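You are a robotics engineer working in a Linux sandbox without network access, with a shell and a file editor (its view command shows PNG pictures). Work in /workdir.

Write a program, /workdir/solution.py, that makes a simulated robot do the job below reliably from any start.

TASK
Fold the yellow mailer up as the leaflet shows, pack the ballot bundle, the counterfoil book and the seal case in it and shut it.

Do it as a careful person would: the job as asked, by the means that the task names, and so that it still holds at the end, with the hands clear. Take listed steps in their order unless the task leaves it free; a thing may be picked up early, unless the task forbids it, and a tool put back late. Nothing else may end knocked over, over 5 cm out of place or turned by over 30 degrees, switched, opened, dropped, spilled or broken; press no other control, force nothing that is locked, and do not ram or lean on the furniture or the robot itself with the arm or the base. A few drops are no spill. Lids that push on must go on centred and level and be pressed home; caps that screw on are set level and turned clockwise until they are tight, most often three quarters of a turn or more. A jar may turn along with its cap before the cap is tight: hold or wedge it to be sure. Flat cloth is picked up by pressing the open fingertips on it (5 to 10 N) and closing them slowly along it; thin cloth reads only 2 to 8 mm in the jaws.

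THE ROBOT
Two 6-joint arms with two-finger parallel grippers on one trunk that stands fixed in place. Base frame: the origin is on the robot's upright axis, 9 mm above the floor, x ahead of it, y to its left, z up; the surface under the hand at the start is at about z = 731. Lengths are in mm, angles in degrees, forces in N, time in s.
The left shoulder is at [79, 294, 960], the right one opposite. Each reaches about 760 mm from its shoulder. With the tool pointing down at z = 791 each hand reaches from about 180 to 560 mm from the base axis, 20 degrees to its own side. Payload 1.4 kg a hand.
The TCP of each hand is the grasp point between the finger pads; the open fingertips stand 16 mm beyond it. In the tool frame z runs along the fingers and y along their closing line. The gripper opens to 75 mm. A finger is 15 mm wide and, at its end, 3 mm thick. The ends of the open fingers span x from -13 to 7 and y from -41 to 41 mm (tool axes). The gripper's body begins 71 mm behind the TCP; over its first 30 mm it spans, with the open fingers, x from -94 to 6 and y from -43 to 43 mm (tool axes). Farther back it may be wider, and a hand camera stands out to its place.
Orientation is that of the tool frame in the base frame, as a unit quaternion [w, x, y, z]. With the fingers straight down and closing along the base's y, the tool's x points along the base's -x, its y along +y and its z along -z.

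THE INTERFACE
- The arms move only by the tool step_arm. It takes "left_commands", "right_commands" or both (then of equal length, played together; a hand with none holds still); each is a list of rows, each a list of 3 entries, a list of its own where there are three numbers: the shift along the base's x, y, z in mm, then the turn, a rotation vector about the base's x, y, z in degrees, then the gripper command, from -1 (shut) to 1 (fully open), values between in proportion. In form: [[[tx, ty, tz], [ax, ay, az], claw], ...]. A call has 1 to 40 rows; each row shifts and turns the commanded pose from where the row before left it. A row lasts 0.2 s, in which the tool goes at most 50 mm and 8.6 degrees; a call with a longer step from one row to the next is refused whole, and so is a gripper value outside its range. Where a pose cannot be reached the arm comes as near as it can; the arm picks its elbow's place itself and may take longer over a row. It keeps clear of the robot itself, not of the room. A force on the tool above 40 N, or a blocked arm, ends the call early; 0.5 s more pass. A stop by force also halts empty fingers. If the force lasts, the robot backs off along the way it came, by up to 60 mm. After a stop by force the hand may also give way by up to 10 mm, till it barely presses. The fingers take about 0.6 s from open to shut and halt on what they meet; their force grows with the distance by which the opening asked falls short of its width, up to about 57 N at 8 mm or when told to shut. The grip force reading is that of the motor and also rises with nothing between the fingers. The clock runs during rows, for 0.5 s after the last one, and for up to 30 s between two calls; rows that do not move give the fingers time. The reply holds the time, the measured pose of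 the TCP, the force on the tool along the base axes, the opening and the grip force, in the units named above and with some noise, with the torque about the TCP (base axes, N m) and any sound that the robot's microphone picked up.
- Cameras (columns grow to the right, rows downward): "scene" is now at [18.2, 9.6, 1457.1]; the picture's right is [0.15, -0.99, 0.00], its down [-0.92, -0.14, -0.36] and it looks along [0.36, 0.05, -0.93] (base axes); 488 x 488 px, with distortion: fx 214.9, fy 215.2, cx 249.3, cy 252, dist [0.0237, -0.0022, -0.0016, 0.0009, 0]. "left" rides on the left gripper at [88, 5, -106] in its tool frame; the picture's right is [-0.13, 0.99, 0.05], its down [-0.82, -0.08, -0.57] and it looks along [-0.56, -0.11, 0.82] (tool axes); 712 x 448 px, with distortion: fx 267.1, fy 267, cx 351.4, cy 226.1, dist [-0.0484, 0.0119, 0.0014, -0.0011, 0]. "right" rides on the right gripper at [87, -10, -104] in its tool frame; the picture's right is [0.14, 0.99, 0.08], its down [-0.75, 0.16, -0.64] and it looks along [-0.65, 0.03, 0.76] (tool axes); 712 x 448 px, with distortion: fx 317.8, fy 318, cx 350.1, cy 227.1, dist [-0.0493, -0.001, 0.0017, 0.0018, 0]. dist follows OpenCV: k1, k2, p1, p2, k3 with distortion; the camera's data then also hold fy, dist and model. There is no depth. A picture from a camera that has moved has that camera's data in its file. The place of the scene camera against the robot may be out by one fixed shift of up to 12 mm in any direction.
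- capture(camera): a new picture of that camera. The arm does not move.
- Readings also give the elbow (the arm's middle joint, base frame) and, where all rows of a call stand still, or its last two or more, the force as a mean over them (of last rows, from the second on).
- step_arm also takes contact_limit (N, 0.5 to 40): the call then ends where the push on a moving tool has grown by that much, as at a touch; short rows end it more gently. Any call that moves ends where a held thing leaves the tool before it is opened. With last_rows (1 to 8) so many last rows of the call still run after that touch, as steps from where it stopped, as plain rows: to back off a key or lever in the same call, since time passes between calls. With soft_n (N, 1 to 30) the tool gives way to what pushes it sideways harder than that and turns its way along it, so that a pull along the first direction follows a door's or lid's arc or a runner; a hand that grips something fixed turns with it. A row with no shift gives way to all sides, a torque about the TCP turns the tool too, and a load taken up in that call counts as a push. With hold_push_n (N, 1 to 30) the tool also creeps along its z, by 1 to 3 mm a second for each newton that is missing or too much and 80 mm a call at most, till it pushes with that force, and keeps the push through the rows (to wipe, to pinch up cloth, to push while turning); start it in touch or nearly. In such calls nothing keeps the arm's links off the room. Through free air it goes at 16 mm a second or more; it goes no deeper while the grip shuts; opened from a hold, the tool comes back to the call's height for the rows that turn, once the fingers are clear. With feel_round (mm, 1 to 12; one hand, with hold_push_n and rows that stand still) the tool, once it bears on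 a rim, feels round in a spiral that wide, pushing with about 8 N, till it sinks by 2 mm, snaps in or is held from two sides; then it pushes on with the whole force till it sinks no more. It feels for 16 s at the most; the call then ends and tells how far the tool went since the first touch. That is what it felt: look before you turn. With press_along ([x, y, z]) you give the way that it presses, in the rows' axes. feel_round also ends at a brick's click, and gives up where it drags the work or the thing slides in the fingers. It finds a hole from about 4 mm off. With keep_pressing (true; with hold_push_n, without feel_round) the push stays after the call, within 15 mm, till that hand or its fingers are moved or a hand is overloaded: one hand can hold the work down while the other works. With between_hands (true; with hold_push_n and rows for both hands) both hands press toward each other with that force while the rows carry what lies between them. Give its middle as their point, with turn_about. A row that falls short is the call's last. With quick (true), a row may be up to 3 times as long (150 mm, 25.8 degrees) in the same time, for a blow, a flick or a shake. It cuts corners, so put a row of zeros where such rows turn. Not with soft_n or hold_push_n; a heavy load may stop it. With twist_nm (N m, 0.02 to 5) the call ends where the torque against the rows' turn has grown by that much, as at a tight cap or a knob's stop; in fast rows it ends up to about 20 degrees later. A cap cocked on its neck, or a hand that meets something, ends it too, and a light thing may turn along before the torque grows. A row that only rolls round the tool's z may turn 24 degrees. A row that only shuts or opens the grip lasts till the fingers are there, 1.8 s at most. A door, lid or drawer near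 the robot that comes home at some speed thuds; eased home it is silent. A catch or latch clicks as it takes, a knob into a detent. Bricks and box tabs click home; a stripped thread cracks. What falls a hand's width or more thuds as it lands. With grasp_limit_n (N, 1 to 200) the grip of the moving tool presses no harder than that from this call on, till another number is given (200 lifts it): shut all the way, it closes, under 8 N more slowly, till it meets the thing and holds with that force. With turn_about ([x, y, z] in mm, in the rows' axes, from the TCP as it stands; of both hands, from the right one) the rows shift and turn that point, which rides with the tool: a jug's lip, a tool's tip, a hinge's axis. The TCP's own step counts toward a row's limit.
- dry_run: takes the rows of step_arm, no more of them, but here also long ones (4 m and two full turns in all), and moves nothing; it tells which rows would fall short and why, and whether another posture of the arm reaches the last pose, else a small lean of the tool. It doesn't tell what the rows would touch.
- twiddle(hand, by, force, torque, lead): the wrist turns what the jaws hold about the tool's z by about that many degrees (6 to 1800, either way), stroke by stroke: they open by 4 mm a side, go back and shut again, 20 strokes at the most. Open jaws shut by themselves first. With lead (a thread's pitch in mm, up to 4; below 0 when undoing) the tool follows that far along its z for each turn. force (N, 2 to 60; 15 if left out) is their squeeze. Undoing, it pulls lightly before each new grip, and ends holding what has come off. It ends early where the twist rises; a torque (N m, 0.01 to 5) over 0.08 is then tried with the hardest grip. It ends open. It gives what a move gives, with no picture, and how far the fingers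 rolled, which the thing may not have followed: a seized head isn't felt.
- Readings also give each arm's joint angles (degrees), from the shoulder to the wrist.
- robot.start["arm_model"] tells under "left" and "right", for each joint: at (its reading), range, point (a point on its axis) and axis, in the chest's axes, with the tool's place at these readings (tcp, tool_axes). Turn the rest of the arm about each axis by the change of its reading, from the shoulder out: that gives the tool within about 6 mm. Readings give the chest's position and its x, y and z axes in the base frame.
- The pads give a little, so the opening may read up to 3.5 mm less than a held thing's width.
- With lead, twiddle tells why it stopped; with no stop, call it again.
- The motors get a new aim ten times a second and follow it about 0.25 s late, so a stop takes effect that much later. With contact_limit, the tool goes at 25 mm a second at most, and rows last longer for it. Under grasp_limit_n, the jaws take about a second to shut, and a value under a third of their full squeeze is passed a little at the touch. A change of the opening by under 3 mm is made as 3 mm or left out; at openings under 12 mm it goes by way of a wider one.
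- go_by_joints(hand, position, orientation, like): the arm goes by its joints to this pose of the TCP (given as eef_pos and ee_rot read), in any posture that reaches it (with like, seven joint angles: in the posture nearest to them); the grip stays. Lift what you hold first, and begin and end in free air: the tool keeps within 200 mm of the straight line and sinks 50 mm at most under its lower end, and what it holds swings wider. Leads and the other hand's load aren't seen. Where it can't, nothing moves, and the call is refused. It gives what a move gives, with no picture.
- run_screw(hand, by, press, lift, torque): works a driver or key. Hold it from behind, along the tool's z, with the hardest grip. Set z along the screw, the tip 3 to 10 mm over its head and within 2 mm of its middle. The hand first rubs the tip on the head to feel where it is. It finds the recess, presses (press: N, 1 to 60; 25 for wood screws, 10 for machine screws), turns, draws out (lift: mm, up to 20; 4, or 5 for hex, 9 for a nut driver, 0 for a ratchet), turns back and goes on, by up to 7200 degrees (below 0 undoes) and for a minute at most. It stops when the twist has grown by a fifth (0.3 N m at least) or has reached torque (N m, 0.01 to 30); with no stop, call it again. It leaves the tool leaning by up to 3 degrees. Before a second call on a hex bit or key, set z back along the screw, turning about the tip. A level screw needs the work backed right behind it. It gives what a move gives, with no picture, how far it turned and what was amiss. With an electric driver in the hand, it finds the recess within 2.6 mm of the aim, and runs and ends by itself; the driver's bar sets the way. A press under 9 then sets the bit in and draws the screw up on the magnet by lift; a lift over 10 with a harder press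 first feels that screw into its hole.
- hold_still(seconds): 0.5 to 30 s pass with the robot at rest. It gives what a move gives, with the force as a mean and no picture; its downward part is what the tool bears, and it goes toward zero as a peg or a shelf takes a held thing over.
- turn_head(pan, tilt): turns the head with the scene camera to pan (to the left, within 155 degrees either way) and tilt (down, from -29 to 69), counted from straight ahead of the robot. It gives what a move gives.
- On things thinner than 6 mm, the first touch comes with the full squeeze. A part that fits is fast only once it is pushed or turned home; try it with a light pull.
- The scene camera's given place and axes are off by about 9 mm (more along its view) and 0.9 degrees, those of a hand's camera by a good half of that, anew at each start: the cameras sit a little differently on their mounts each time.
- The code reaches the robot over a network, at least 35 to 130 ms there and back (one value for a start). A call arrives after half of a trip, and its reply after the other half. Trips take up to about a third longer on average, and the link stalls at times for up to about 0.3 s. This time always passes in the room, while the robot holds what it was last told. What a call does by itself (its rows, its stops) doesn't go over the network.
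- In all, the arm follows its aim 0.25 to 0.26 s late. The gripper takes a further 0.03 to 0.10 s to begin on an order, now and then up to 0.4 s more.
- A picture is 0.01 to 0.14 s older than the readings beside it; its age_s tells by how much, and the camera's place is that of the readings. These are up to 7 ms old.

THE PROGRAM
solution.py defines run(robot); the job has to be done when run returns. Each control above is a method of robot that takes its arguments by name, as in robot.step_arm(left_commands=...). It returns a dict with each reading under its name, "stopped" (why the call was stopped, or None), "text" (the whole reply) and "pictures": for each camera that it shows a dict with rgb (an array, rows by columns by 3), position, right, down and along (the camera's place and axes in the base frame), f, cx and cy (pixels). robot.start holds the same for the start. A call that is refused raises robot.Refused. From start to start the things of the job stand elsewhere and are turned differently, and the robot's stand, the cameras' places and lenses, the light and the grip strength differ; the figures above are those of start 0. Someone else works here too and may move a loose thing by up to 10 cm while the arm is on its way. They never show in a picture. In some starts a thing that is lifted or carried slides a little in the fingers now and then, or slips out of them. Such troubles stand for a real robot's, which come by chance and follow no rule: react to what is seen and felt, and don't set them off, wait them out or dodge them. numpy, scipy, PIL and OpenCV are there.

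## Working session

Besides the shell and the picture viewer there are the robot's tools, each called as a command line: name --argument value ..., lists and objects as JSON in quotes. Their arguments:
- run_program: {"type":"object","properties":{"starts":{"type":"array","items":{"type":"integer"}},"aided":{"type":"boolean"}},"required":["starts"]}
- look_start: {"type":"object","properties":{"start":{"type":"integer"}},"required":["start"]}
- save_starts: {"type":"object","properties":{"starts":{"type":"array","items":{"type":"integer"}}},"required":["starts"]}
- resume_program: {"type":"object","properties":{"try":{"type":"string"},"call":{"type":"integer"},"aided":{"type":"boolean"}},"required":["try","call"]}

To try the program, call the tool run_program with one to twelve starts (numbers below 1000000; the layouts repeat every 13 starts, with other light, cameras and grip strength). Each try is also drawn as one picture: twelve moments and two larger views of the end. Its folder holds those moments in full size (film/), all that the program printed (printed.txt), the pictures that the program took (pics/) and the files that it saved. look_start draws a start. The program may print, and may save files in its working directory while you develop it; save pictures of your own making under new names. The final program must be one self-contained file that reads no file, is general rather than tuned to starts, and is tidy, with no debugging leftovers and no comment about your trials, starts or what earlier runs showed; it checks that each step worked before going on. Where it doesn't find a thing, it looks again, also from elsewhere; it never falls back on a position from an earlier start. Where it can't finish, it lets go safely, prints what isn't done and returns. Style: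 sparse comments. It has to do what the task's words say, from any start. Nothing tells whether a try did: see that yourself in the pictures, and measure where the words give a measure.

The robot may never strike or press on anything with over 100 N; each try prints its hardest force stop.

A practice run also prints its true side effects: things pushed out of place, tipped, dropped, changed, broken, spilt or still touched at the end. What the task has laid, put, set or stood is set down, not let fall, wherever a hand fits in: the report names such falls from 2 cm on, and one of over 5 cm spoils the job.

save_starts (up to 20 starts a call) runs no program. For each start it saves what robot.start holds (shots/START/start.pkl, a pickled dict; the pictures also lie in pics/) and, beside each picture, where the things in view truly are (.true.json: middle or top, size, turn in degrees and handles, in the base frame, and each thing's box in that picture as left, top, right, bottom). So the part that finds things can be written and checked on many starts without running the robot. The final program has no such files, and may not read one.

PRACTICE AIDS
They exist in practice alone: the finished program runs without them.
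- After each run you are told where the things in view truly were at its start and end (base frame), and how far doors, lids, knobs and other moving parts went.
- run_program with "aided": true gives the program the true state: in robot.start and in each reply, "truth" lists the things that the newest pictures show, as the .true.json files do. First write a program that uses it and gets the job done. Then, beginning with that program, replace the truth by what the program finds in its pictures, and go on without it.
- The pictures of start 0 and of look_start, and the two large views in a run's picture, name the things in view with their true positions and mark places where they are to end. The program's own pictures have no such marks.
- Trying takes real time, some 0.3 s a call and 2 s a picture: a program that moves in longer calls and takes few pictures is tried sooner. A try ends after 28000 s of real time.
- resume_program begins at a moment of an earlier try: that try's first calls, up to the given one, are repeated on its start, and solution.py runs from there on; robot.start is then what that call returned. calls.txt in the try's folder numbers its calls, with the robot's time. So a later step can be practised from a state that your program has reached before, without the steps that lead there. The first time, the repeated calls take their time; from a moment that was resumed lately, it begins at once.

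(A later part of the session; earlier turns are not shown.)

run_program --starts '[700,701,702,703,704,705,706,707,708,709,710,711]'

```text
start 700: the program ran to its end; ended at 982 s after 515 calls; force stops 0; side effects: none; picture: runs/122_start700/film.png
truly, at the start (base frame, mm): yellow mailer middle [418.0, 143.0, 747.0], turned -169.0 degrees; ballot bundle middle [547.0, 353.0, 754.0], turned -20.0 degrees; yellow mailer inside top [419.0, 139.0, 749.0], turned -169.0 degrees; counterfoil book middle [367.0, -268.0, 754.0], turned -141.0 degrees; seal case middle [372.0, 339.0, 754.0], turned 107.0 degrees; yellow mailer right back ear middle [305.0, 18.0, 747.0], turned to 0.0 degrees (shut 90.0, open 0.0); yellow mailer front wall middle [398.0, 244.0, 747.0], turned to 0.0 degrees (shut 90.0, open 0.0); yellow mailer right lid wing middle [335.0, -82.0, 747.0], turned to 0.0 degrees (shut 90.0, open 0.0); yellow mailer right front ear middle [266.0, 217.0, 747.0], turned to -0.0 degrees (shut 90.0, open 0.0); yellow mailer right wall top middle [237.0, 108.0, 747.0], turned to 0.0 degrees (shut 90.0, open 0.0); yellow mailer right outer wall middle [276.0, 115.0, 747.0], turned to -0.0 degrees (shut 90.0, open 0.0); yellow mailer right inner wall middle [198.0, 100.0, 747.0], turned to 0.0 degrees (shut 90.0, open 0.0); yellow mailer back wall middle [438.0, 42.0, 747.0], turned to -0.0 degrees (shut 90.0, open 0.0); yellow mailer left front ear middle [531.0, 269.0, 747.0], turned to -0.0 degrees (shut 90.0, open 0.0); yellow mailer lid middle [457.0, -57.0, 747.0], turned to 0.0 degrees (shut 90.0, open 0.0); yellow mailer left outer wall middle [560.0, 171.0, 747.0], turned to 0.0 degrees (shut 90.0, open 0.0)
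truly, at the end (base frame, mm): yellow mailer middle [406.0, -6.0, 747.0], turned -87.0 degrees; yellow mailer right wall top middle [412.0, -111.0, 820.0], turned to 90.7 degrees (shut 90.0, open 0.0); yellow mailer left wall top middle [399.0, 100.0, 821.0], turned to 90.0 degrees (shut 90.0, open 0.0); yellow mailer right front ear middle [375.0, -113.0, 783.0], turned to 89.6 degrees (shut 90.0, open 0.0); yellow mailer left front ear middle [363.0, 97.0, 783.0], turned to 89.6 degrees (shut 90.0, open 0.0); yellow mailer right outer wall middle [412.0, -114.0, 784.0], turned to 89.6 degrees (shut 90.0, open 0.0); yellow mailer left outer wall middle [399.0, 103.0, 784.0], turned to 89.6 degrees (shut 90.0, open 0.0); yellow mailer right inner wall middle [411.0, -107.0, 784.0], turned to 88.8 degrees (shut 90.0, open 0.0); yellow mailer right lid wing middle [412.0, -101.0, 791.0], turned to 93.1 degrees (shut 90.0, open 0.0); yellow mailer left inner wall middle [400.0, 96.0, 785.0], turned to 89.4 degrees (shut 90.0, open 0.0); yellow mailer left lid wing middle [401.0, 90.0, 791.0], turned to 92.9 degrees (shut 90.0, open 0.0); yellow mailer front wall middle [339.0, -9.0, 784.0], turned to 89.3 degrees (shut 90.0, open 0.0); yellow mailer tuck flap middle [342.0, -9.0, 783.0], turned to 88.7 degrees (shut 90.0, open 0.0); yellow mailer lid middle [406.0, -5.0, 818.0], turned to 91.0 degrees (shut 90.0, open 0.0); yellow mailer back wall middle [471.0, -2.0, 784.0], turned to 91.0 degrees (shut 90.0, open 0.0); leaflet middle [717.0, -430.0, 879.0], turned -89.0 degrees
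truly, parts that move: yellow mailer right back ear turns from 90 (shut) to 0 (open) degrees: 0 at the start, -29.2 to 161.3 on the way, 89.6 at the end; yellow mailer front wall turns from 90 (shut) to 0 (open) degrees: 0 at the start, 0 to 160.4 on the way, 89.3 at the end; yellow mailer right lid wing turns from 90 (shut) to 0 (open) degrees: 0 at the start, 0 to 169.5 on the way, 93.1 at the end; yellow mailer right front ear turns from 90 (shut) to 0 (open) degrees: -0 at the start, -74.4 to 172 on the way, 89.6 at the end; yellow mailer right wall top turns from 90 (shut) to 0 (open) degrees: 0 at the start, -0.3 to 94.4 on the way, 90.7 at the end; yellow mailer right outer wall turns from 90 (shut) to 0 (open) degrees: -0 at the start, -0 to 90.3 on the way, 89.6 at the end; yellow mailer right inner wall turns from 90 (shut) to 0 (open) degrees: 0 at the start, 0 to 110.3 on the way, 88.8 at the end; yellow mailer back wall turns from 90 (shut) to 0 (open) degrees: -0 at the start, -0.9 to 149.4 on the way, 91 at the end

start 701: the program ran to its end; ended at 1029 s after 549 calls; force stops 0; side effects: none; picture: runs/122_start701/film.png
truly, at the start (base frame, mm): yellow mailer middle [477.0, 60.0, 749.0], turned -179.0 degrees; ballot bundle middle [525.0, -355.0, 756.0], turned -140.0 degrees; yellow mailer inside top [477.0, 56.0, 751.0], turned -179.0 degrees; counterfoil book middle [526.0, 286.0, 756.0], turned 53.0 degrees; seal case middle [451.0, 454.0, 756.0], turned -140.0 degrees; yellow mailer right back ear middle [343.0, -44.0, 749.0], turned to 0.0 degrees (shut 90.0, open 0.0); yellow mailer right front ear middle [341.0, 160.0, 749.0], turned to -0.0 degrees (shut 90.0, open 0.0); yellow mailer right lid wing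 middle [355.0, -147.0, 749.0], turned to 0.0 degrees (shut 90.0, open 0.0); yellow mailer right inner wall middle [253.0, 57.0, 749.0], turned to 0.0 degrees (shut 90.0, open 0.0); yellow mailer right wall top middle [292.0, 57.0, 749.0], turned to 0.0 degrees (shut 90.0, open 0.0); yellow mailer right outer wall middle [332.0, 58.0, 749.0], turned to -0.0 degrees (shut 90.0, open 0.0); yellow mailer front wall middle [476.0, 162.0, 749.0], turned to 0.0 degrees (shut 90.0, open 0.0); yellow mailer back wall middle [478.0, -44.0, 749.0], turned to -0.0 degrees (shut 90.0, open 0.0); yellow mailer lid middle [479.0, -145.0, 749.0], turned to 0.0 degrees (shut 90.0, open 0.0); yellow mailer tuck flap middle [481.0, -243.0, 749.0], turned to -0.0 degrees (shut 90.0, open 0.0); yellow mailer left front ear middle [611.0, 163.0, 749.0], turned to -0.0 degrees (shut 90.0, open 0.0)
truly, at the end (base frame, mm): yellow mailer middle [410.0, 1.0, 749.0], turned -86.0 degrees; yellow mailer left wall top middle [402.0, 106.0, 822.0], turned to 89.7 degrees (shut 90.0, open 0.0); yellow mailer right wall top middle [418.0, -104.0, 822.0], turned to 89.3 degrees (shut 90.0, open 0.0); yellow mailer right front ear middle [381.0, -107.0, 785.0], turned to 89.6 degrees (shut 90.0, open 0.0); yellow mailer left front ear middle [365.0, 103.0, 785.0], turned to 89.6 degrees (shut 90.0, open 0.0); yellow mailer left outer wall middle [402.0, 109.0, 786.0], turned to 89.6 degrees (shut 90.0, open 0.0); yellow mailer right outer wall middle [418.0, -108.0, 786.0], turned to 89.6 degrees (shut 90.0, open 0.0); yellow mailer left inner wall middle [402.0, 102.0, 786.0], turned to 89.7 degrees (shut 90.0, open 0.0); yellow mailer left lid wing middle [403.0, 96.0, 792.0], turned to 93.2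 degrees (shut 90.0, open 0.0); yellow mailer right inner wall middle [418.0, -100.0, 786.0], turned to 90.2 degrees (shut 90.0, open 0.0); yellow mailer right lid wing middle [418.0, -95.0, 792.0], turned to 92.6 degrees (shut 90.0, open 0.0); yellow mailer front wall middle [343.0, -5.0, 785.0], turned to 89.3 degrees (shut 90.0, open 0.0); yellow mailer tuck flap middle [346.0, -4.0, 784.0], turned to 88.7 degrees (shut 90.0, open 0.0); yellow mailer lid middle [410.0, 1.0, 820.0], turned to 91.0 degrees (shut 90.0, open 0.0); yellow mailer back wall middle [476.0, 6.0, 786.0], turned to 91.0 degrees (shut 90.0, open 0.0)
truly, parts that move: yellow mailer right back ear turns from 90 (shut) to 0 (open) degrees: 0 at the start, -29.4 to 165.9 on the way, 89.6 at the end; yellow mailer right front ear turns from 90 (shut) to 0 (open) degrees: -0 at the start, -71.7 to 172 on the way, 89.6 at the end; yellow mailer right lid wing turns from 90 (shut) to 0 (open) degrees: 0 at the start, 0 to 168.1 on the way, 92.6 at the end; yellow mailer right inner wall turns from 90 (shut) to 0 (open) degrees: 0 at the start, 0 to 109.6 on the way, 90.2 at the end; yellow mailer right wall top turns from 90 (shut) to 0 (open) degrees: 0 at the start, -0.3 to 98.3 on the way, 89.3 at the end; yellow mailer right outer wall turns from 90 (shut) to 0 (open) degrees: -0 at the start, -0 to 90.3 on the way, 89.6 at the end; yellow mailer front wall turns from 90 (shut) to 0 (open) degrees: 0 at the start, 0 to 159.5 on the way, 89.3 at the end; yellow mailer back wall turns from 90 (shut) to 0 (open) degrees: -0 at the start, -0.9 to 149.4 on the way, 91 at the end
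put the counterfoil book aside: the counterfoil book is not in the hand

start 702: the program ran to its end; ended at 863 s after 432 calls; force stops 0; side effects: none; picture: runs/122_start702/film.png
truly, at the start (base frame, mm): yellow mailer middle [376.0, -17.0, 736.0], turned -98.0 degrees; ballot bundle middle [529.0, 334.0, 743.0], turned 98.0 degrees; yellow mailer inside top [380.0, -18.0, 738.0], turned -98.0 degrees; counterfoil book middle [549.0, -268.0, 743.0], turned 46.0 degrees; seal case middle [283.0, 393.0, 743.0], turned 85.0 degrees; yellow mailer left inner wall middle [406.0, 205.0, 736.0], turned to 0.0 degrees (shut 90.0, open 0.0); yellow mailer right outer wall middle [357.0, -161.0, 736.0], turned to -0.0 degrees (shut 90.0, open 0.0); yellow mailer front wall middle [275.0, -4.0, 736.0], turned to 0.0 degrees (shut 90.0, open 0.0); yellow mailer right front ear middle [258.0, -138.0, 736.0], turned to -0.0 degrees (shut 90.0, open 0.0); yellow mailer left wall top middle [401.0, 166.0, 736.0], turned to 0.0 degrees (shut 90.0, open 0.0); yellow mailer left front ear middle [294.0, 130.0, 736.0], turned to -0.0 degrees (shut 90.0, open 0.0); yellow mailer left outer wall middle [396.0, 126.0, 736.0], turned to 0.0 degrees (shut 90.0, open 0.0); yellow mailer right wall top middle [352.0, -201.0, 736.0], turned to 0.0 degrees (shut 90.0, open 0.0); yellow mailer right back ear middle [459.0, -165.0, 736.0], turned to -0.0 degrees (shut 90.0, open 0.0); yellow mailer back wall middle [479.0, -31.0, 736.0], turned to 0.0 degrees (shut 90.0, open 0.0); yellow mailer right inner wall middle [347.0, -240.0, 736.0], turned to 0.0 degrees (shut 90.0, open 0.0)
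truly, at the end (base frame, mm): yellow mailer middle [415.0, 0.0, 736.0], turned -86.0 degrees; yellow mailer left wall top middle [408.0, 105.0, 809.0], turned to 90.2 degrees (shut 90.0, open 0.0); yellow mailer right wall top middle [422.0, -105.0, 809.0], turned to 91.0 degrees (shut 90.0, open 0.0); yellow mailer right front ear middle [385.0, -107.0, 772.0], turned to 89.6 degrees (shut 90.0, open 0.0); yellow mailer left front ear middle [371.0, 102.0, 772.0], turned to 89.6 degrees (shut 90.0, open 0.0); yellow mailer left outer wall middle [408.0, 108.0, 773.0], turned to 89.6 degrees (shut 90.0, open 0.0); yellow mailer right outer wall middle [422.0, -108.0, 773.0], turned to 89.6 degrees (shut 90.0, open 0.0); yellow mailer left inner wall middle [408.0, 101.0, 773.0], turned to 89.3 degrees (shut 90.0, open 0.0); yellow mailer left lid wing middle [409.0, 95.0, 779.0], turned to 93.4 degrees (shut 90.0, open 0.0); yellow mailer right inner wall middle [421.0, -101.0, 773.0], turned to 88.5 degrees (shut 90.0, open 0.0); yellow mailer right lid wing middle [422.0, -96.0, 779.0], turned to 92.5 degrees (shut 90.0, open 0.0); yellow mailer lid middle [415.0, 0.0, 807.0], turned to 91.0 degrees (shut 90.0, open 0.0); yellow mailer front wall middle [348.0, -4.0, 772.0], turned to 89.3 degrees (shut 90.0, open 0.0); yellow mailer tuck flap middle [351.0, -4.0, 771.0], turned to 88.7 degrees (shut 90.0, open 0.0); leaflet middle [750.0, -361.0, 867.0], turned -90.0 degrees
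truly, parts that move: yellow mailer left inner wall turns from 90 (shut) to 0 (open) degrees: 0 at the start, 0 to 110.5 on the way, 89.3 at the end; yellow mailer right outer wall turns from 90 (shut) to 0 (open) degrees: -0 at the start, -0 to 90.3 on the way, 89.6 at the end; yellow mailer front wall turns from 90 (shut) to 0 (open) degrees: 0 at the start, 0 to 159.4 on the way, 89.3 at the end; yellow mailer right front ear turns from 90 (shut) to 0 (open) degrees: -0 at the start, -71.3 to 172 on the way, 89.6 at the end; yellow mailer left wall top turns from 90 (shut) to 0 (open) degrees: 0 at the start, -0.1 to 92.6 on the way, 90.2 at the end; yellow mailer left front ear turns from 90 (shut) to 0 (open) degrees: -0 at the start, -71.3 to 172 on the way, 89.6 at the end; yellow mailer left outer wall turns from 90 (shut) to 0 (open) degrees: 0 at the start, 0 to 90.4 on the way, 89.6 at the end; yellow mailer right wall top turns from 90 (shut) to 0 (open) degrees: 0 at the start, -0.3 to 96.8 on the way, 91 at the end

start 703: the program ran to its end; ended at 929 s after 479 calls; force stops 0; side effects: none; picture: runs/122_start703/film.png
truly, at the start (base frame, mm): yellow mailer middle [393.0, -127.0, 742.0], turned -87.0 degrees; ballot bundle middle [598.0, 215.0, 749.0], turned 31.0 degrees; yellow mailer inside top [397.0, -127.0, 744.0], turned -87.0 degrees; counterfoil book middle [619.0, 84.0, 749.0], turned -165.0 degrees; seal case middle [498.0, -422.0, 749.0], turned -43.0 degrees; yellow mailer left inner wall middle [383.0, 97.0, 742.0], turned to 0.0 degrees (shut 90.0, open 0.0); yellow mailer left wall top middle [384.0, 58.0, 742.0], turned to 0.0 degrees (shut 90.0, open 0.0); yellow mailer left outer wall middle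 [386.0, 18.0, 742.0], turned to 0.0 degrees (shut 90.0, open 0.0); yellow mailer left front ear middle [285.0, 3.0, 742.0], turned to -0.0 degrees (shut 90.0, open 0.0); yellow mailer right front ear middle [298.0, -267.0, 742.0], turned to -0.0 degrees (shut 90.0, open 0.0); yellow mailer right outer wall middle [400.0, -272.0, 742.0], turned to -0.0 degrees (shut 90.0, open 0.0); yellow mailer front wall middle [290.0, -132.0, 742.0], turned to 0.0 degrees (shut 90.0, open 0.0); yellow mailer right wall top middle [402.0, -312.0, 742.0], turned to 0.0 degrees (shut 90.0, open 0.0); yellow mailer left back ear middle [488.0, 13.0, 742.0], turned to 0.0 degrees (shut 90.0, open 0.0); yellow mailer right inner wall middle [404.0, -351.0, 742.0], turned to 0.0 degrees (shut 90.0, open 0.0); yellow mailer right back ear middle [501.0, -257.0, 742.0], turned to 0.0 degrees (shut 90.0, open 0.0)
truly, at the end (base frame, mm): yellow mailer middle [413.0, -2.0, 742.0], turned -86.0 degrees; yellow mailer left wall top middle [406.0, 103.0, 815.0], turned to 90.3 degrees (shut 90.0, open 0.0); yellow mailer right wall top middle [419.0, -107.0, 815.0], turned to 89.4 degrees (shut 90.0, open 0.0); yellow mailer right front ear middle [382.0, -109.0, 778.0], turned to 89.6 degrees (shut 90.0, open 0.0); yellow mailer left front ear middle [369.0, 101.0, 778.0], turned to 89.6 degrees (shut 90.0, open 0.0); yellow mailer left outer wall middle [406.0, 106.0, 779.0], turned to 89.6 degrees (shut 90.0, open 0.0); yellow mailer right outer wall middle [419.0, -110.0, 779.0], turned to 89.6 degrees (shut 90.0, open 0.0); yellow mailer right inner wall middle [419.0, -103.0, 779.0], turned to 90.0 degrees (shut 90.0, open 0.0); yellow mailer left inner wall middle [406.0, 99.0,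 779.0], turned to 89.2 degrees (shut 90.0, open 0.0); yellow mailer right lid wing middle [419.0, -97.0, 785.0], turned to 92.9 degrees (shut 90.0, open 0.0); yellow mailer left lid wing middle [407.0, 93.0, 785.0], turned to 93.4 degrees (shut 90.0, open 0.0); yellow mailer front wall middle [346.0, -6.0, 778.0], turned to 89.3 degrees (shut 90.0, open 0.0); yellow mailer tuck flap middle [349.0, -6.0, 777.0], turned to 88.7 degrees (shut 90.0, open 0.0); yellow mailer lid middle [413.0, -2.0, 813.0], turned to 91.0 degrees (shut 90.0, open 0.0); yellow mailer back wall middle [478.0, 2.0, 779.0], turned to 91.0 degrees (shut 90.0, open 0.0)
truly, parts that move: yellow mailer left inner wall turns from 90 (shut) to 0 (open) degrees: 0 at the start, 0 to 109.5 on the way, 89.2 at the end; yellow mailer left wall top turns from 90 (shut) to 0 (open) degrees: 0 at the start, -0.1 to 92.2 on the way, 90.3 at the end; yellow mailer left outer wall turns from 90 (shut) to 0 (open) degrees: 0 at the start, 0 to 90.4 on the way, 89.6 at the end; yellow mailer left front ear turns from 90 (shut) to 0 (open) degrees: -0 at the start, -70.5 to 172 on the way, 89.6 at the end; yellow mailer right front ear turns from 90 (shut) to 0 (open) degrees: -0 at the start, -70.5 to 171.9 on the way, 89.6 at the end; yellow mailer right outer wall turns from 90 (shut) to 0 (open) degrees: -0 at the start, -0 to 90.3 on the way, 89.6 at the end; yellow mailer front wall turns from 90 (shut) to 0 (open) degrees: 0 at the start, 0 to 159.2 on the way, 89.3 at the end; yellow mailer right wall top turns from 90 (shut) to 0 (open) degrees: 0 at the start, -0.3 to 95.9 on the way, 89.4 at the end

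start 704: the program ran to its end; ended at 907 s after 461 calls; force stops 0; side effects: none; picture: runs/122_start704/film.png
truly, at the start (base frame, mm): yellow mailer middle [405.0, 147.0, 735.0], turned -83.0 degrees; ballot bundle middle [606.0, 421.0, 742.0], turned 79.0 degrees; yellow mailer inside top [409.0, 148.0, 737.0], turned -83.0 degrees; counterfoil book middle [472.0, -287.0, 742.0], turned -18.0 degrees; seal case middle [417.0, 557.0, 742.0], turned -45.0 degrees; yellow mailer right front ear middle [319.0, 2.0, 735.0], turned to -0.0 degrees (shut 90.0, open 0.0); yellow mailer front wall middle [303.0, 136.0, 735.0], turned to 0.0 degrees (shut 90.0, open 0.0); yellow mailer left front ear middle [288.0, 270.0, 735.0], turned to -0.0 degrees (shut 90.0, open 0.0); yellow mailer right outer wall middle [422.0, 3.0, 735.0], turned to -0.0 degrees (shut 90.0, open 0.0); yellow mailer right wall top middle [426.0, -36.0, 735.0], turned to 0.0 degrees (shut 90.0, open 0.0); yellow mailer right inner wall middle [431.0, -75.0, 735.0], turned to 0.0 degrees (shut 90.0, open 0.0); yellow mailer left outer wall middle [388.0, 291.0, 735.0], turned to 0.0 degrees (shut 90.0, open 0.0); yellow mailer left wall top middle [384.0, 331.0, 735.0], turned to 0.0 degrees (shut 90.0, open 0.0); yellow mailer left inner wall middle [379.0, 370.0, 735.0], turned to 0.0 degrees (shut 90.0, open 0.0); yellow mailer right back ear middle [521.0, 25.0, 735.0], turned to 0.0 degrees (shut 90.0, open 0.0); yellow mailer left back ear middle [490.0, 293.0, 735.0], turned to 0.0 degrees (shut 90.0, open 0.0)
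truly, at the end (base frame, mm): yellow mailer middle [404.0, -3.0, 735.0], turned -85.0 degrees; yellow mailer left wall top middle [394.0, 102.0, 809.0], turned to 88.9 degrees (shut 90.0, open 0.0); yellow mailer right wall top middle [414.0, -108.0, 808.0], turned to 90.4 degrees (shut 90.0, open 0.0); yellow mailer right front ear middle [377.0, -111.0, 771.0], turned to 89.6 degrees (shut 90.0, open 0.0); yellow mailer left front ear middle [358.0, 98.0, 771.0], turned to 89.6 degrees (shut 90.0, open 0.0); yellow mailer left outer wall middle [394.0, 105.0, 772.0], turned to 89.6 degrees (shut 90.0, open 0.0); yellow mailer right outer wall middle [414.0, -111.0, 772.0], turned to 89.6 degrees (shut 90.0, open 0.0); yellow mailer left inner wall middle [395.0, 98.0, 773.0], turned to 90.5 degrees (shut 90.0, open 0.0); yellow mailer left lid wing middle [396.0, 92.0, 779.0], turned to 92.9 degrees (shut 90.0, open 0.0); yellow mailer right inner wall middle [413.0, -104.0, 772.0], turned to 89.1 degrees (shut 90.0, open 0.0); yellow mailer right lid wing middle [413.0, -98.0, 779.0], turned to 93.5 degrees (shut 90.0, open 0.0); yellow mailer front wall middle [337.0, -9.0, 772.0], turned to 89.3 degrees (shut 90.0, open 0.0); yellow mailer tuck flap middle [340.0, -9.0, 771.0], turned to 88.7 degrees (shut 90.0, open 0.0); yellow mailer lid middle [404.0, -3.0, 806.0], turned to 91.0 degrees (shut 90.0, open 0.0); yellow mailer back wall middle [470.0, 3.0, 772.0], turned to 91.0 degrees (shut 90.0, open 0.0)
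truly, parts that move: yellow mailer right front ear turns from 90 (shut) to 0 (open) degrees: -0 at the start, -73 to 172 on the way, 89.6 at the end; yellow mailer front wall turns from 90 (shut) to 0 (open) degrees: 0 at the start, 0 to 159.9 on the way, 89.3 at the end; yellow mailer left front ear turns from 90 (shut) to 0 (open) degrees: -0 at the start, -73 to 171.8 on the way, 89.6 at the end; yellow mailer right outer wall turns from 90 (shut) to 0 (open) degrees: -0 at the start, -0 to 90.3 on the way, 89.6 at the end; yellow mailer right wall top turns from 90 (shut) to 0 (open) degrees: 0 at the start, -0.3 to 96.1 on the way, 90.4 at the end; yellow mailer right inner wall turns from 90 (shut) to 0 (open) degrees: 0 at the start, 0 to 108.3 on the way, 89.1 at the end; yellow mailer left outer wall turns from 90 (shut) to 0 (open) degrees: 0 at the start, 0 to 90.4 on the way, 89.6 at the end; yellow mailer left wall top turns from 90 (shut) to 0 (open) degrees: 0 at the start, -0.1 to 91.9 on the way, 88.9 at the end

start 705: the program ran to its end; ended at 972 s after 494 calls; force stops 0; side effects: none; picture: runs/122_start705/film.png
truly, at the start (base frame, mm): yellow mailer middle [409.0, -86.0, 750.0], turned -80.0 degrees; ballot bundle middle [350.0, 406.0, 756.0], turned 54.0 degrees; yellow mailer inside top [413.0, -85.0, 751.0], turned -80.0 degrees; counterfoil book middle [287.0, -505.0, 756.0], turned 94.0 degrees; seal case middle [588.0, 281.0, 756.0], turned 7.0 degrees; yellow mailer front wall middle [308.0, -103.0, 750.0], turned to 0.0 degrees (shut 90.0, open 0.0); yellow mailer right front ear middle [332.0, -236.0, 750.0], turned to -0.0 degrees (shut 90.0, open 0.0); yellow mailer left front ear middle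 [286.0, 30.0, 750.0], turned to -0.0 degrees (shut 90.0, open 0.0); yellow mailer right outer wall middle [433.0, -229.0, 750.0], turned to -0.0 degrees (shut 90.0, open 0.0); yellow mailer left outer wall middle [384.0, 57.0, 750.0], turned to 0.0 degrees (shut 90.0, open 0.0); yellow mailer right wall top middle [440.0, -268.0, 750.0], turned to 0.0 degrees (shut 90.0, open 0.0); yellow mailer back wall middle [511.0, -68.0, 750.0], turned to -0.0 degrees (shut 90.0, open 0.0); yellow mailer left wall top middle [377.0, 96.0, 750.0], turned to 0.0 degrees (shut 90.0, open 0.0); yellow mailer right inner wall middle [447.0, -307.0, 750.0], turned to 0.0 degrees (shut 90.0, open 0.0); yellow mailer right back ear middle [532.0, -202.0, 750.0], turned to 0.0 degrees (shut 90.0, open 0.0); yellow mailer left back ear middle [486.0, 65.0, 750.0], turned to 0.0 degrees (shut 90.0, open 0.0)
truly, at the end (base frame, mm): yellow mailer middle [405.0, 1.0, 750.0], turned -86.0 degrees; yellow mailer left wall top middle [397.0, 106.0, 823.0], turned to 87.9 degrees (shut 90.0, open 0.0); yellow mailer right wall top middle [413.0, -104.0, 823.0], turned to 89.2 degrees (shut 90.0, open 0.0); yellow mailer right front ear middle [377.0, -106.0, 785.0], turned to 89.6 degrees (shut 90.0, open 0.0); yellow mailer left front ear middle [361.0, 103.0, 785.0], turned to 89.6 degrees (shut 90.0, open 0.0); yellow mailer left outer wall middle [397.0, 109.0, 787.0], turned to 89.6 degrees (shut 90.0, open 0.0); yellow mailer right outer wall middle [413.0, -107.0, 787.0], turned to 89.6 degrees (shut 90.0, open 0.0); yellow mailer left inner wall middle [398.0, 102.0, 787.0], turned to 91.5 degrees (shut 90.0, open 0.0); yellow mailer left lid wing middle [399.0, 96.0, 793.0], turned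 to 93.2 degrees (shut 90.0, open 0.0); yellow mailer right inner wall middle [413.0, -100.0, 787.0], turned to 90.2 degrees (shut 90.0, open 0.0); yellow mailer right lid wing middle [413.0, -94.0, 793.0], turned to 92.8 degrees (shut 90.0, open 0.0); yellow mailer front wall middle [339.0, -4.0, 786.0], turned to 89.3 degrees (shut 90.0, open 0.0); yellow mailer tuck flap middle [342.0, -4.0, 785.0], turned to 88.7 degrees (shut 90.0, open 0.0); yellow mailer lid middle [406.0, 1.0, 820.0], turned to 91.0 degrees (shut 90.0, open 0.0); leaflet middle [760.0, -412.0, 881.0], turned -97.0 degrees
truly, parts that move: yellow mailer front wall turns from 90 (shut) to 0 (open) degrees: 0 at the start, 0 to 160 on the way, 89.3 at the end; yellow mailer right front ear turns from 90 (shut) to 0 (open) degrees: -0 at the start, -73.1 to 172 on the way, 89.6 at the end; yellow mailer left front ear turns from 90 (shut) to 0 (open) degrees: -0 at the start, -73.1 to 172 on the way, 89.6 at the end; yellow mailer right outer wall turns from 90 (shut) to 0 (open) degrees: -0 at the start, -0 to 90.3 on the way, 89.6 at the end; yellow mailer left outer wall turns from 90 (shut) to 0 (open) degrees: 0 at the start, 0 to 90.4 on the way, 89.6 at the end; yellow mailer right wall top turns from 90 (shut) to 0 (open) degrees: 0 at the start, -0.3 to 94 on the way, 89.2 at the end; yellow mailer back wall turns from 90 (shut) to 0 (open) degrees: -0 at the start, -0.9 to 149.2 on the way, 91 at the end; yellow mailer left wall top turns from 90 (shut) to 0 (open) degrees: 0 at the start, -0.1 to 92.4 on the way, 87.9 at the end
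latch the right wall: the tabs do not click

start 706: the program ran to its end; ended at 951 s after 486 calls; force stops 0; side effects: none; picture: runs/122_start706/film.png
truly, at the start (base frame, mm): yellow mailer middle [328.0, 6.0, 736.0], turned -83.0 degrees; ballot bundle middle [310.0, 371.0, 742.0], turned 10.0 degrees; yellow mailer inside top [332.0, 6.0, 737.0], turned -83.0 degrees; counterfoil book middle [461.0, -371.0, 742.0], turned 94.0 degrees; seal case middle [419.0, 287.0, 742.0], turned 99.0 degrees; yellow mailer left inner wall middle [302.0, 228.0, 736.0], turned to 0.0 degrees (shut 90.0, open 0.0); yellow mailer left back ear middle [413.0, 152.0, 736.0], turned to 0.0 degrees (shut 90.0, open 0.0); yellow mailer left wall top middle [306.0, 189.0, 736.0], turned to 0.0 degrees (shut 90.0, open 0.0); yellow mailer left outer wall middle [311.0, 150.0, 736.0], turned to 0.0 degrees (shut 90.0, open 0.0); yellow mailer right outer wall middle [345.0, -138.0, 736.0], turned to -0.0 degrees (shut 90.0, open 0.0); yellow mailer left lid wing middle [517.0, 154.0, 736.0], turned to 0.0 degrees (shut 90.0, open 0.0); yellow mailer right wall top middle [350.0, -178.0, 736.0], turned to 0.0 degrees (shut 90.0, open 0.0); yellow mailer right front ear middle [243.0, -140.0, 736.0], turned to -0.0 degrees (shut 90.0, open 0.0); yellow mailer right inner wall middle [355.0, -217.0, 736.0], turned to 0.0 degrees (shut 90.0, open 0.0); yellow mailer right back ear middle [445.0, -116.0, 736.0], turned to 0.0 degrees (shut 90.0, open 0.0); yellow mailer left front ear middle [211.0, 128.0, 736.0], turned to -0.0 degrees (shut 90.0, open 0.0)
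truly, at the end (base frame, mm): yellow mailer middle [414.0, -1.0, 736.0], turned -87.0 degrees; yellow mailer left wall top middle [409.0, 104.0, 809.0], turned to 89.4 degrees (shut 90.0, open 0.0); yellow mailer right wall top middle [420.0, -106.0, 809.0], turned to 90.6 degrees (shut 90.0, open 0.0); yellow mailer right front ear middle [383.0, -108.0, 771.0], turned to 89.6 degrees (shut 90.0, open 0.0); yellow mailer left front ear middle [373.0, 102.0, 771.0], turned to 89.6 degrees (shut 90.0, open 0.0); yellow mailer left outer wall middle [409.0, 108.0, 773.0], turned to 89.6 degrees (shut 90.0, open 0.0); yellow mailer right outer wall middle [420.0, -109.0, 773.0], turned to 89.6 degrees (shut 90.0, open 0.0); yellow mailer left inner wall middle [409.0, 100.0, 773.0], turned to 90.0 degrees (shut 90.0, open 0.0); yellow mailer left lid wing middle [410.0, 94.0, 779.0], turned to 94.2 degrees (shut 90.0, open 0.0); yellow mailer right inner wall middle [420.0, -102.0, 773.0], turned to 88.8 degrees (shut 90.0, open 0.0); yellow mailer right lid wing middle [420.0, -96.0, 779.0], turned to 93.3 degrees (shut 90.0, open 0.0); yellow mailer lid middle [415.0, -1.0, 807.0], turned to 91.0 degrees (shut 90.0, open 0.0); yellow mailer front wall middle [348.0, -4.0, 772.0], turned to 89.3 degrees (shut 90.0, open 0.0); yellow mailer tuck flap middle [351.0, -4.0, 771.0], turned to 88.7 degrees (shut 90.0, open 0.0); yellow mailer back wall middle [480.0, 2.0, 773.0], turned to 91.0 degrees (shut 90.0, open 0.0); leaflet middle [761.0, -295.0, 867.0], turned -82.0 degrees
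truly, parts that move: yellow mailer left inner wall turns from 90 (shut) to 0 (open) degrees: 0 at the start, 0 to 110.5 on the way, 90 at the end; yellow mailer left back ear turns from 90 (shut) to 0 (open) degrees: 0 at the start, -30.4 to 164.3 on the way, 89.6 at the end; yellow mailer left wall top turns from 90 (shut) to 0 (open) degrees: 0 at the start, -0.1 to 91.9 on the way, 89.4 at the end; yellow mailer left outer wall turns from 90 (shut) to 0 (open) degrees: 0 at the start, 0 to 90.4 on the way, 89.6 at the end; yellow mailer right outer wall turns from 90 (shut) to 0 (open) degrees: -0 at the start, -0 to 90.3 on the way, 89.6 at the end; yellow mailer left lid wing turns from 90 (shut) to 0 (open) degrees: 0 at the start, 0 to 170.1 on the way, 94.2 at the end; yellow mailer right wall top turns from 90 (shut) to 0 (open) degrees: 0 at the start, -0.3 to 96.5 on the way, 90.6 at the end; yellow mailer right front ear turns from 90 (shut) to 0 (open) degrees: -0 at the start, -74.5 to 172 on the way, 89.6 at the end
put the seal case aside: the seal case is not in the hand

start 707: the program ran to its end; ended at 975 s after 492 calls; force stops 0; side effects: none; picture: runs/122_start707/film.png
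truly, at the start (base frame, mm): yellow mailer middle [403.0, -46.0, 737.0], turned -87.0 degrees; ballot bundle middle [501.0, 243.0, 744.0], turned -57.0 degrees; yellow mailer inside top [407.0, -45.0, 739.0], turned -87.0 degrees; counterfoil book middle [681.0, 256.0, 744.0], turned 109.0 degrees; seal case middle [340.0, -484.0, 744.0], turned 71.0 degrees; yellow mailer right wall top middle [412.0, -230.0, 737.0], turned to 0.0 degrees (shut 90.0, open 0.0); yellow mailer right outer wall middle [410.0, -190.0, 737.0], turned to 0.0 degrees (shut 90.0, open 0.0); yellow mailer right inner wall middle [414.0, -270.0, 737.0], turned to 0.0 degrees (shut 90.0, open 0.0); yellow mailer right front ear middle [308.0, -186.0, 737.0], turned to -0.0 degrees (shut 90.0, open 0.0); yellow mailer right back ear middle [511.0, -175.0, 737.0], turned to 0.0 degrees (shut 90.0, open 0.0); yellow mailer front wall middle [300.0, -51.0, 737.0], turned to 0.0 degrees (shut 90.0, open 0.0); yellow mailer back wall middle [506.0, -40.0, 737.0], turned to -0.0 degrees (shut 90.0, open 0.0); yellow mailer right lid wing middle [614.0, -160.0, 737.0], turned to 0.0 degrees (shut 90.0, open 0.0); yellow mailer lid middle [607.0, -35.0, 737.0], turned to 0.0 degrees (shut 90.0, open 0.0); yellow mailer left front ear middle [295.0, 84.0, 737.0], turned to -0.0 degrees (shut 90.0, open 0.0); yellow mailer left outer wall middle [396.0, 99.0, 737.0], turned to 0.0 degrees (shut 90.0, open 0.0)
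truly, at the end (base frame, mm): yellow mailer middle [416.0, 2.0, 737.0], turned -87.0 degrees; yellow mailer right wall top middle [421.0, -103.0, 810.0], turned to 88.2 degrees (shut 90.0, open 0.0); yellow mailer left wall top middle [411.0, 107.0, 810.0], turned to 88.8 degrees (shut 90.0, open 0.0); yellow mailer right front ear middle [384.0, -105.0, 773.0], turned to 89.6 degrees (shut 90.0, open 0.0); yellow mailer left front ear middle [374.0, 105.0, 773.0], turned to 89.6 degrees (shut 90.0, open 0.0); yellow mailer right outer wall middle [421.0, -106.0, 774.0], turned to 89.6 degrees (shut 90.0, open 0.0); yellow mailer left outer wall middle [410.0, 110.0, 774.0], turned to 89.6 degrees (shut 90.0, open 0.0); yellow mailer right inner wall middle [421.0, -99.0, 775.0], turned to 91.3 degrees (shut 90.0, open 0.0); yellow mailer right lid wing middle [421.0, -94.0, 780.0], turned to 92.4 degrees (shut 90.0, open 0.0); yellow mailer left inner wall middle [411.0, 103.0, 774.0], turned to 90.6 degrees (shut 90.0, open 0.0); yellow mailer left lid wing middle [412.0, 97.0, 780.0], turned to 94.4 degrees (shut 90.0, open 0.0); yellow mailer lid middle [416.0, 2.0, 808.0], turned to 91.0 degrees (shut 90.0, open 0.0); yellow mailer front wall middle [349.0, -1.0, 774.0], turned to 89.3 degrees (shut 90.0, open 0.0); yellow mailer tuck flap middle [352.0, -1.0, 773.0], turned to 88.7 degrees (shut 90.0, open 0.0); yellow mailer back wall middle [482.0, 5.0, 774.0], turned to 91.0 degrees (shut 90.0, open 0.0); leaflet middle [694.0, -433.0, 868.0], turned -100.0 degrees
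truly, parts that move: yellow mailer right wall top turns from 90 (shut) to 0 (open) degrees: 0 at the start, -0.3 to 95.4 on the way, 88.2 at the end; yellow mailer right outer wall turns from 90 (shut) to 0 (open) degrees: 0 at the start, 0 to 90.3 on the way, 89.6 at the end; yellow mailer right inner wall turns from 90 (shut) to 0 (open) degrees: 0 at the start, 0 to 109.6 on the way, 91.3 at the end; yellow mailer right front ear turns from 90 (shut) to 0 (open) degrees: -0 at the start, -73.7 to 172 on the way, 89.6 at the end; yellow mailer right back ear turns from 90 (shut) to 0 (open) degrees: 0 at the start, -28.7 to 166.5 on the way, 89.6 at the end; yellow mailer front wall turns from 90 (shut) to 0 (open) degrees: 0 at the start, 0 to 160.2 on the way, 89.3 at the end; yellow mailer back wall turns from 90 (shut) to 0 (open) degrees: -0 at the start, -0.8 to 149.2 on the way, 91 at the end; yellow mailer right lid wing turns from 90 (shut) to 0 (open) degrees: 0 at the start, 0 to 168.8 on the way, 92.4 at the end

start 708: the program ran to its end; ended at 973 s after 492 calls; force stops 0; side effects: none; picture: runs/122_start708/film.png
truly, at the start (base frame, mm): yellow mailer middle [305.0, -95.0, 748.0], turned -77.0 degrees; ballot bundle middle [440.0, 167.0, 755.0], turned -73.0 degrees; yellow mailer inside top [309.0, -94.0, 750.0], turned -77.0 degrees; counterfoil book middle [233.0, 263.0, 755.0], turned -50.0 degrees; seal case middle [394.0, -409.0, 755.0], turned -104.0 degrees; yellow mailer right outer wall middle [337.0, -236.0, 748.0], turned to -0.0 degrees (shut 90.0, open 0.0); yellow mailer left wall top middle [264.0, 85.0, 748.0], turned to 0.0 degrees (shut 90.0, open 0.0); yellow mailer left back ear middle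 [374.0, 59.0, 748.0], turned to 0.0 degrees (shut 90.0, open 0.0); yellow mailer right wall top middle [346.0, -275.0, 748.0], turned to 0.0 degrees (shut 90.0, open 0.0); yellow mailer left outer wall middle [273.0, 47.0, 748.0], turned to 0.0 degrees (shut 90.0, open 0.0); yellow mailer left inner wall middle [256.0, 124.0, 748.0], turned to 0.0 degrees (shut 90.0, open 0.0); yellow mailer right back ear middle [434.0, -204.0, 748.0], turned to 0.0 degrees (shut 90.0, open 0.0); yellow mailer right inner wall middle [354.0, -313.0, 748.0], turned to 0.0 degrees (shut 90.0, open 0.0); yellow mailer right front ear middle [236.0, -249.0, 748.0], turned to -0.0 degrees (shut 90.0, open 0.0); yellow mailer left lid wing middle [478.0, 72.0, 748.0], turned to 0.0 degrees (shut 90.0, open 0.0); yellow mailer back wall middle [406.0, -72.0, 748.0], turned to -0.0 degrees (shut 90.0, open 0.0)
truly, at the end (base frame, mm): yellow mailer middle [412.0, 3.0, 748.0], turned -86.0 degrees; yellow mailer left wall top middle [404.0, 108.0, 821.0], turned to 90.7 degrees (shut 90.0, open 0.0); yellow mailer right wall top middle [419.0, -102.0, 821.0], turned to 89.3 degrees (shut 90.0, open 0.0); yellow mailer right front ear middle [382.0, -104.0, 784.0], turned to 89.6 degrees (shut 90.0, open 0.0); yellow mailer left front ear middle [368.0, 106.0, 784.0], turned to 89.6 degrees (shut 90.0, open 0.0); yellow mailer left outer wall middle [404.0, 112.0, 785.0], turned to 89.6 degrees (shut 90.0, open 0.0); yellow mailer right outer wall middle [419.0, -105.0, 785.0], turned to 89.6 degrees (shut 90.0, open 0.0); yellow mailer left inner wall middle [405.0, 104.0, 785.0], turned to 88.8 degrees (shut 90.0, open 0.0); yellow mailer right inner wall middle [419.0, -98.0, 785.0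], turned to 90.2 degrees (shut 90.0, open 0.0); yellow mailer left lid wing middle [406.0, 99.0, 792.0], turned to 93.1 degrees (shut 90.0, open 0.0); yellow mailer right lid wing middle [419.0, -92.0, 792.0], turned to 92.9 degrees (shut 90.0, open 0.0); yellow mailer front wall middle [345.0, -1.0, 785.0], turned to 89.3 degrees (shut 90.0, open 0.0); yellow mailer tuck flap middle [348.0, -1.0, 784.0], turned to 88.7 degrees (shut 90.0, open 0.0); yellow mailer lid middle [412.0, 3.0, 819.0], turned to 91.0 degrees (shut 90.0, open 0.0); leaflet middle [701.0, -457.0, 880.0], turned -92.0 degrees
truly, parts that move: yellow mailer right outer wall turns from 90 (shut) to 0 (open) degrees: -0 at the start, -0 to 90.3 on the way, 89.6 at the end; yellow mailer left wall top turns from 90 (shut) to 0 (open) degrees: 0 at the start, -0.1 to 92.8 on the way, 90.7 at the end; yellow mailer left back ear turns from 90 (shut) to 0 (open) degrees: 0 at the start, -28.5 to 157.9 on the way, 89.6 at the end; yellow mailer right wall top turns from 90 (shut) to 0 (open) degrees: 0 at the start, -0.3 to 95.5 on the way, 89.3 at the end; yellow mailer left outer wall turns from 90 (shut) to 0 (open) degrees: 0 at the start, 0 to 90.4 on the way, 89.6 at the end; yellow mailer left inner wall turns from 90 (shut) to 0 (open) degrees: 0 at the start, 0 to 111.8 on the way, 88.8 at the end; yellow mailer right back ear turns from 90 (shut) to 0 (open) degrees: 0 at the start, -28.5 to 164 on the way, 89.6 at the end; yellow mailer right inner wall turns from 90 (shut) to 0 (open) degrees: 0 at the start, 0 to 109.4 on the way, 90.2 at the end
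pack the ballot bundle: the ballot bundle is not in the hand

start 709: the program ran to its end; ended at 921 s after 440 calls; force stops 0; side effects: none; picture: runs/122_start709/film.png
truly, at the start (base frame, mm): yellow mailer middle [408.0, 133.0, 734.0], turned -112.0 degrees; ballot bundle middle [374.0, -290.0, 741.0], turned 0.0 degrees; yellow mailer inside top [411.0, 132.0, 736.0], turned -112.0 degrees; counterfoil book middle [297.0, 485.0, 741.0], turned 135.0 degrees; seal case middle [449.0, 475.0, 741.0], turned -91.0 degrees; yellow mailer right wall top middle [338.0, -38.0, 734.0], turned to 0.0 degrees (shut 90.0, open 0.0); yellow mailer right inner wall middle [323.0, -74.0, 734.0], turned to 0.0 degrees (shut 90.0, open 0.0); yellow mailer right front ear middle [262.0, 47.0, 734.0], turned to -0.0 degrees (shut 90.0, open 0.0); yellow mailer right outer wall middle [353.0, -1.0, 734.0], turned to -0.0 degrees (shut 90.0, open 0.0); yellow mailer left front ear middle [365.0, 297.0, 734.0], turned to -0.0 degrees (shut 90.0, open 0.0); yellow mailer left inner wall middle [492.0, 341.0, 734.0], turned to 0.0 degrees (shut 90.0, open 0.0); yellow mailer left wall top middle [478.0, 304.0, 734.0], turned to 0.0 degrees (shut 90.0, open 0.0); yellow mailer right back ear middle [451.0, -30.0, 734.0], turned to 0.0 degrees (shut 90.0, open 0.0); yellow mailer left outer wall middle [462.0, 267.0, 734.0], turned to 0.0 degrees (shut 90.0, open 0.0); yellow mailer front wall middle [312.0, 172.0, 734.0], turned to 0.0 degrees (shut 90.0, open 0.0); yellow mailer back wall middle [503.0, 94.0, 734.0], turned to -0.0 degrees (shut 90.0, open 0.0)
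truly, at the end (base frame, mm): yellow mailer middle [418.0, 1.0, 734.0], turned -86.0 degrees; yellow mailer right wall top middle [425.0, -104.0, 807.0], turned to 90.9 degrees (shut 90.0, open 0.0); yellow mailer left wall top middle [412.0, 106.0, 807.0], turned to 89.7 degrees (shut 90.0, open 0.0); yellow mailer right front ear middle [388.0, -106.0, 770.0], turned to 89.6 degrees (shut 90.0, open 0.0); yellow mailer left front ear middle [375.0, 103.0, 770.0], turned to 89.6 degrees (shut 90.0, open 0.0); yellow mailer right outer wall middle [425.0, -107.0, 771.0], turned to 89.6 degrees (shut 90.0, open 0.0); yellow mailer left outer wall middle [412.0, 109.0, 771.0], turned to 89.6 degrees (shut 90.0, open 0.0); yellow mailer right inner wall middle [425.0, -100.0, 771.0], turned to 88.6 degrees (shut 90.0, open 0.0); yellow mailer right lid wing middle [425.0, -94.0, 777.0], turned to 93.4 degrees (shut 90.0, open 0.0); yellow mailer left inner wall middle [412.0, 102.0, 771.0], turned to 89.7 degrees (shut 90.0, open 0.0); yellow mailer left lid wing middle [413.0, 96.0, 777.0], turned to 93.3 degrees (shut 90.0, open 0.0); yellow mailer lid middle [419.0, 1.0, 805.0], turned to 91.0 degrees (shut 90.0, open 0.0); yellow mailer front wall middle [352.0, -3.0, 771.0], turned to 89.3 degrees (shut 90.0, open 0.0); yellow mailer tuck flap middle [355.0, -3.0, 770.0], turned to 88.7 degrees (shut 90.0, open 0.0); yellow mailer back wall middle [484.0, 5.0, 771.0], turned to 91.0 degrees (shut 90.0, open 0.0); leaflet middle [759.0, -312.0, 865.0], turned -92.0 degrees
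truly, parts that move: yellow mailer right wall top turns from 90 (shut) to 0 (open) degrees: 0 at the start, -0.3 to 95.5 on the way, 90.9 at the end; yellow mailer right inner wall turns from 90 (shut) to 0 (open) degrees: 0 at the start, 0 to 109.2 on the way, 88.6 at the end; yellow mailer right front ear turns from 90 (shut) to 0 (open) degrees: -0 at the start, -73.3 to 172 on the way, 89.6 at the end; yellow mailer right outer wall turns from 90 (shut) to 0 (open) degrees: -0 at the start, -0 to 90.3 on the way, 89.6 at the end; yellow mailer left front ear turns from 90 (shut) to 0 (open) degrees: -0 at the start, -73.3 to 172 on the way, 89.6 at the end; yellow mailer left inner wall turns from 90 (shut) to 0 (open) degrees: 0 at the start, 0 to 110.6 on the way, 89.7 at the end; yellow mailer left wall top turns from 90 (shut) to 0 (open) degrees: 0 at the start, -0.1 to 91.6 on the way, 89.7 at the end; yellow mailer right back ear turns from 90 (shut) to 0 (open) degrees: 0 at the start, -30.7 to 166.7 on the way, 89.6 at the end

start 710: the program ran to its end; ended at 952 s after 505 calls; force stops 0; side effects: none; picture: runs/122_start710/film.png
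truly, at the start (base frame, mm): yellow mailer middle [413.0, 3.0, 734.0], turned -59.0 degrees; ballot bundle middle [379.0, -323.0, 740.0], turned -178.0 degrees; yellow mailer inside top [416.0, 5.0, 735.0], turned -59.0 degrees; counterfoil book middle [446.0, 327.0, 740.0], turned 106.0 degrees; seal case middle [653.0, 295.0, 740.0], turned 177.0 degrees; yellow mailer left wall top middle [317.0, 161.0, 734.0], turned to 0.0 degrees (shut 90.0, open 0.0); yellow mailer left inner wall middle [297.0, 194.0, 734.0], turned to 0.0 degrees (shut 90.0, open 0.0); yellow mailer left outer wall middle [338.0, 127.0, 734.0], turned to 0.0 degrees (shut 90.0, open 0.0); yellow mailer front wall middle [325.0, -51.0, 734.0], turned to 0.0 degrees (shut 90.0, open 0.0); yellow mailer left back ear middle [430.0, 171.0, 734.0], turned to 0.0 degrees (shut 90.0, open 0.0); yellow mailer right front ear middle [396.0, -166.0, 734.0], turned to -0.0 degrees (shut 90.0, open 0.0); yellow mailer left front ear middle [256.0, 66.0, 734.0], turned to -0.0 degrees (shut 90.0, open 0.0); yellow mailer left lid wing middle [524.0, 215.0, 734.0], turned to 0.0 degrees (shut 90.0, open 0.0); yellow mailer right outer wall middle [488.0, -122.0, 734.0], turned to 0.0 degrees (shut 90.0, open 0.0); yellow mailer back wall middle [501.0, 56.0, 734.0], turned to -0.0 degrees (shut 90.0, open 0.0); yellow mailer right wall top middle [509.0, -156.0, 734.0], turned to 0.0 degrees (shut 90.0, open 0.0)
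truly, at the end (base frame, mm): yellow mailer middle [405.0, -4.0, 734.0], turned -86.0 degrees; yellow mailer left wall top middle [398.0, 101.0, 807.0], turned to 90.1 degrees (shut 90.0, open 0.0); yellow mailer right wall top middle [411.0, -109.0, 807.0], turned to 90.8 degrees (shut 90.0, open 0.0); yellow mailer right front ear middle [374.0, -111.0, 769.0], turned to 89.6 degrees (shut 90.0, open 0.0); yellow mailer left front ear middle [361.0, 99.0, 769.0], turned to 89.6 degrees (shut 90.0, open 0.0); yellow mailer left outer wall middle [398.0, 105.0, 770.0], turned to 89.6 degrees (shut 90.0, open 0.0); yellow mailer right outer wall middle [411.0, -112.0, 770.0], turned to 89.6 degrees (shut 90.0, open 0.0); yellow mailer right inner wall middle [411.0, -105.0, 771.0], turned to 88.7 degrees (shut 90.0, open 0.0); yellow mailer left inner wall middle [398.0, 98.0, 771.0], turned to 89.3 degrees (shut 90.0, open 0.0); yellow mailer right lid wing middle [411.0, -99.0, 777.0], turned to 92.6 degrees (shut 90.0, open 0.0); yellow mailer left lid wing middle [399.0, 92.0, 777.0], turned to 93.2 degrees (shut 90.0, open 0.0); yellow mailer lid middle [405.0, -4.0, 804.0], turned to 91.0 degrees (shut 90.0, open 0.0); yellow mailer front wall middle [338.0, -8.0, 770.0], turned to 89.3 degrees (shut 90.0, open 0.0); yellow mailer tuck flap middle [341.0, -7.0, 769.0], turned to 88.7 degrees (shut 90.0, open 0.0); yellow mailer back wall middle [470.0, 1.0, 770.0], turned to 91.0 degrees (shut 90.0, open 0.0); leaflet middle [735.0, -372.0, 865.0], turned -91.0 degrees
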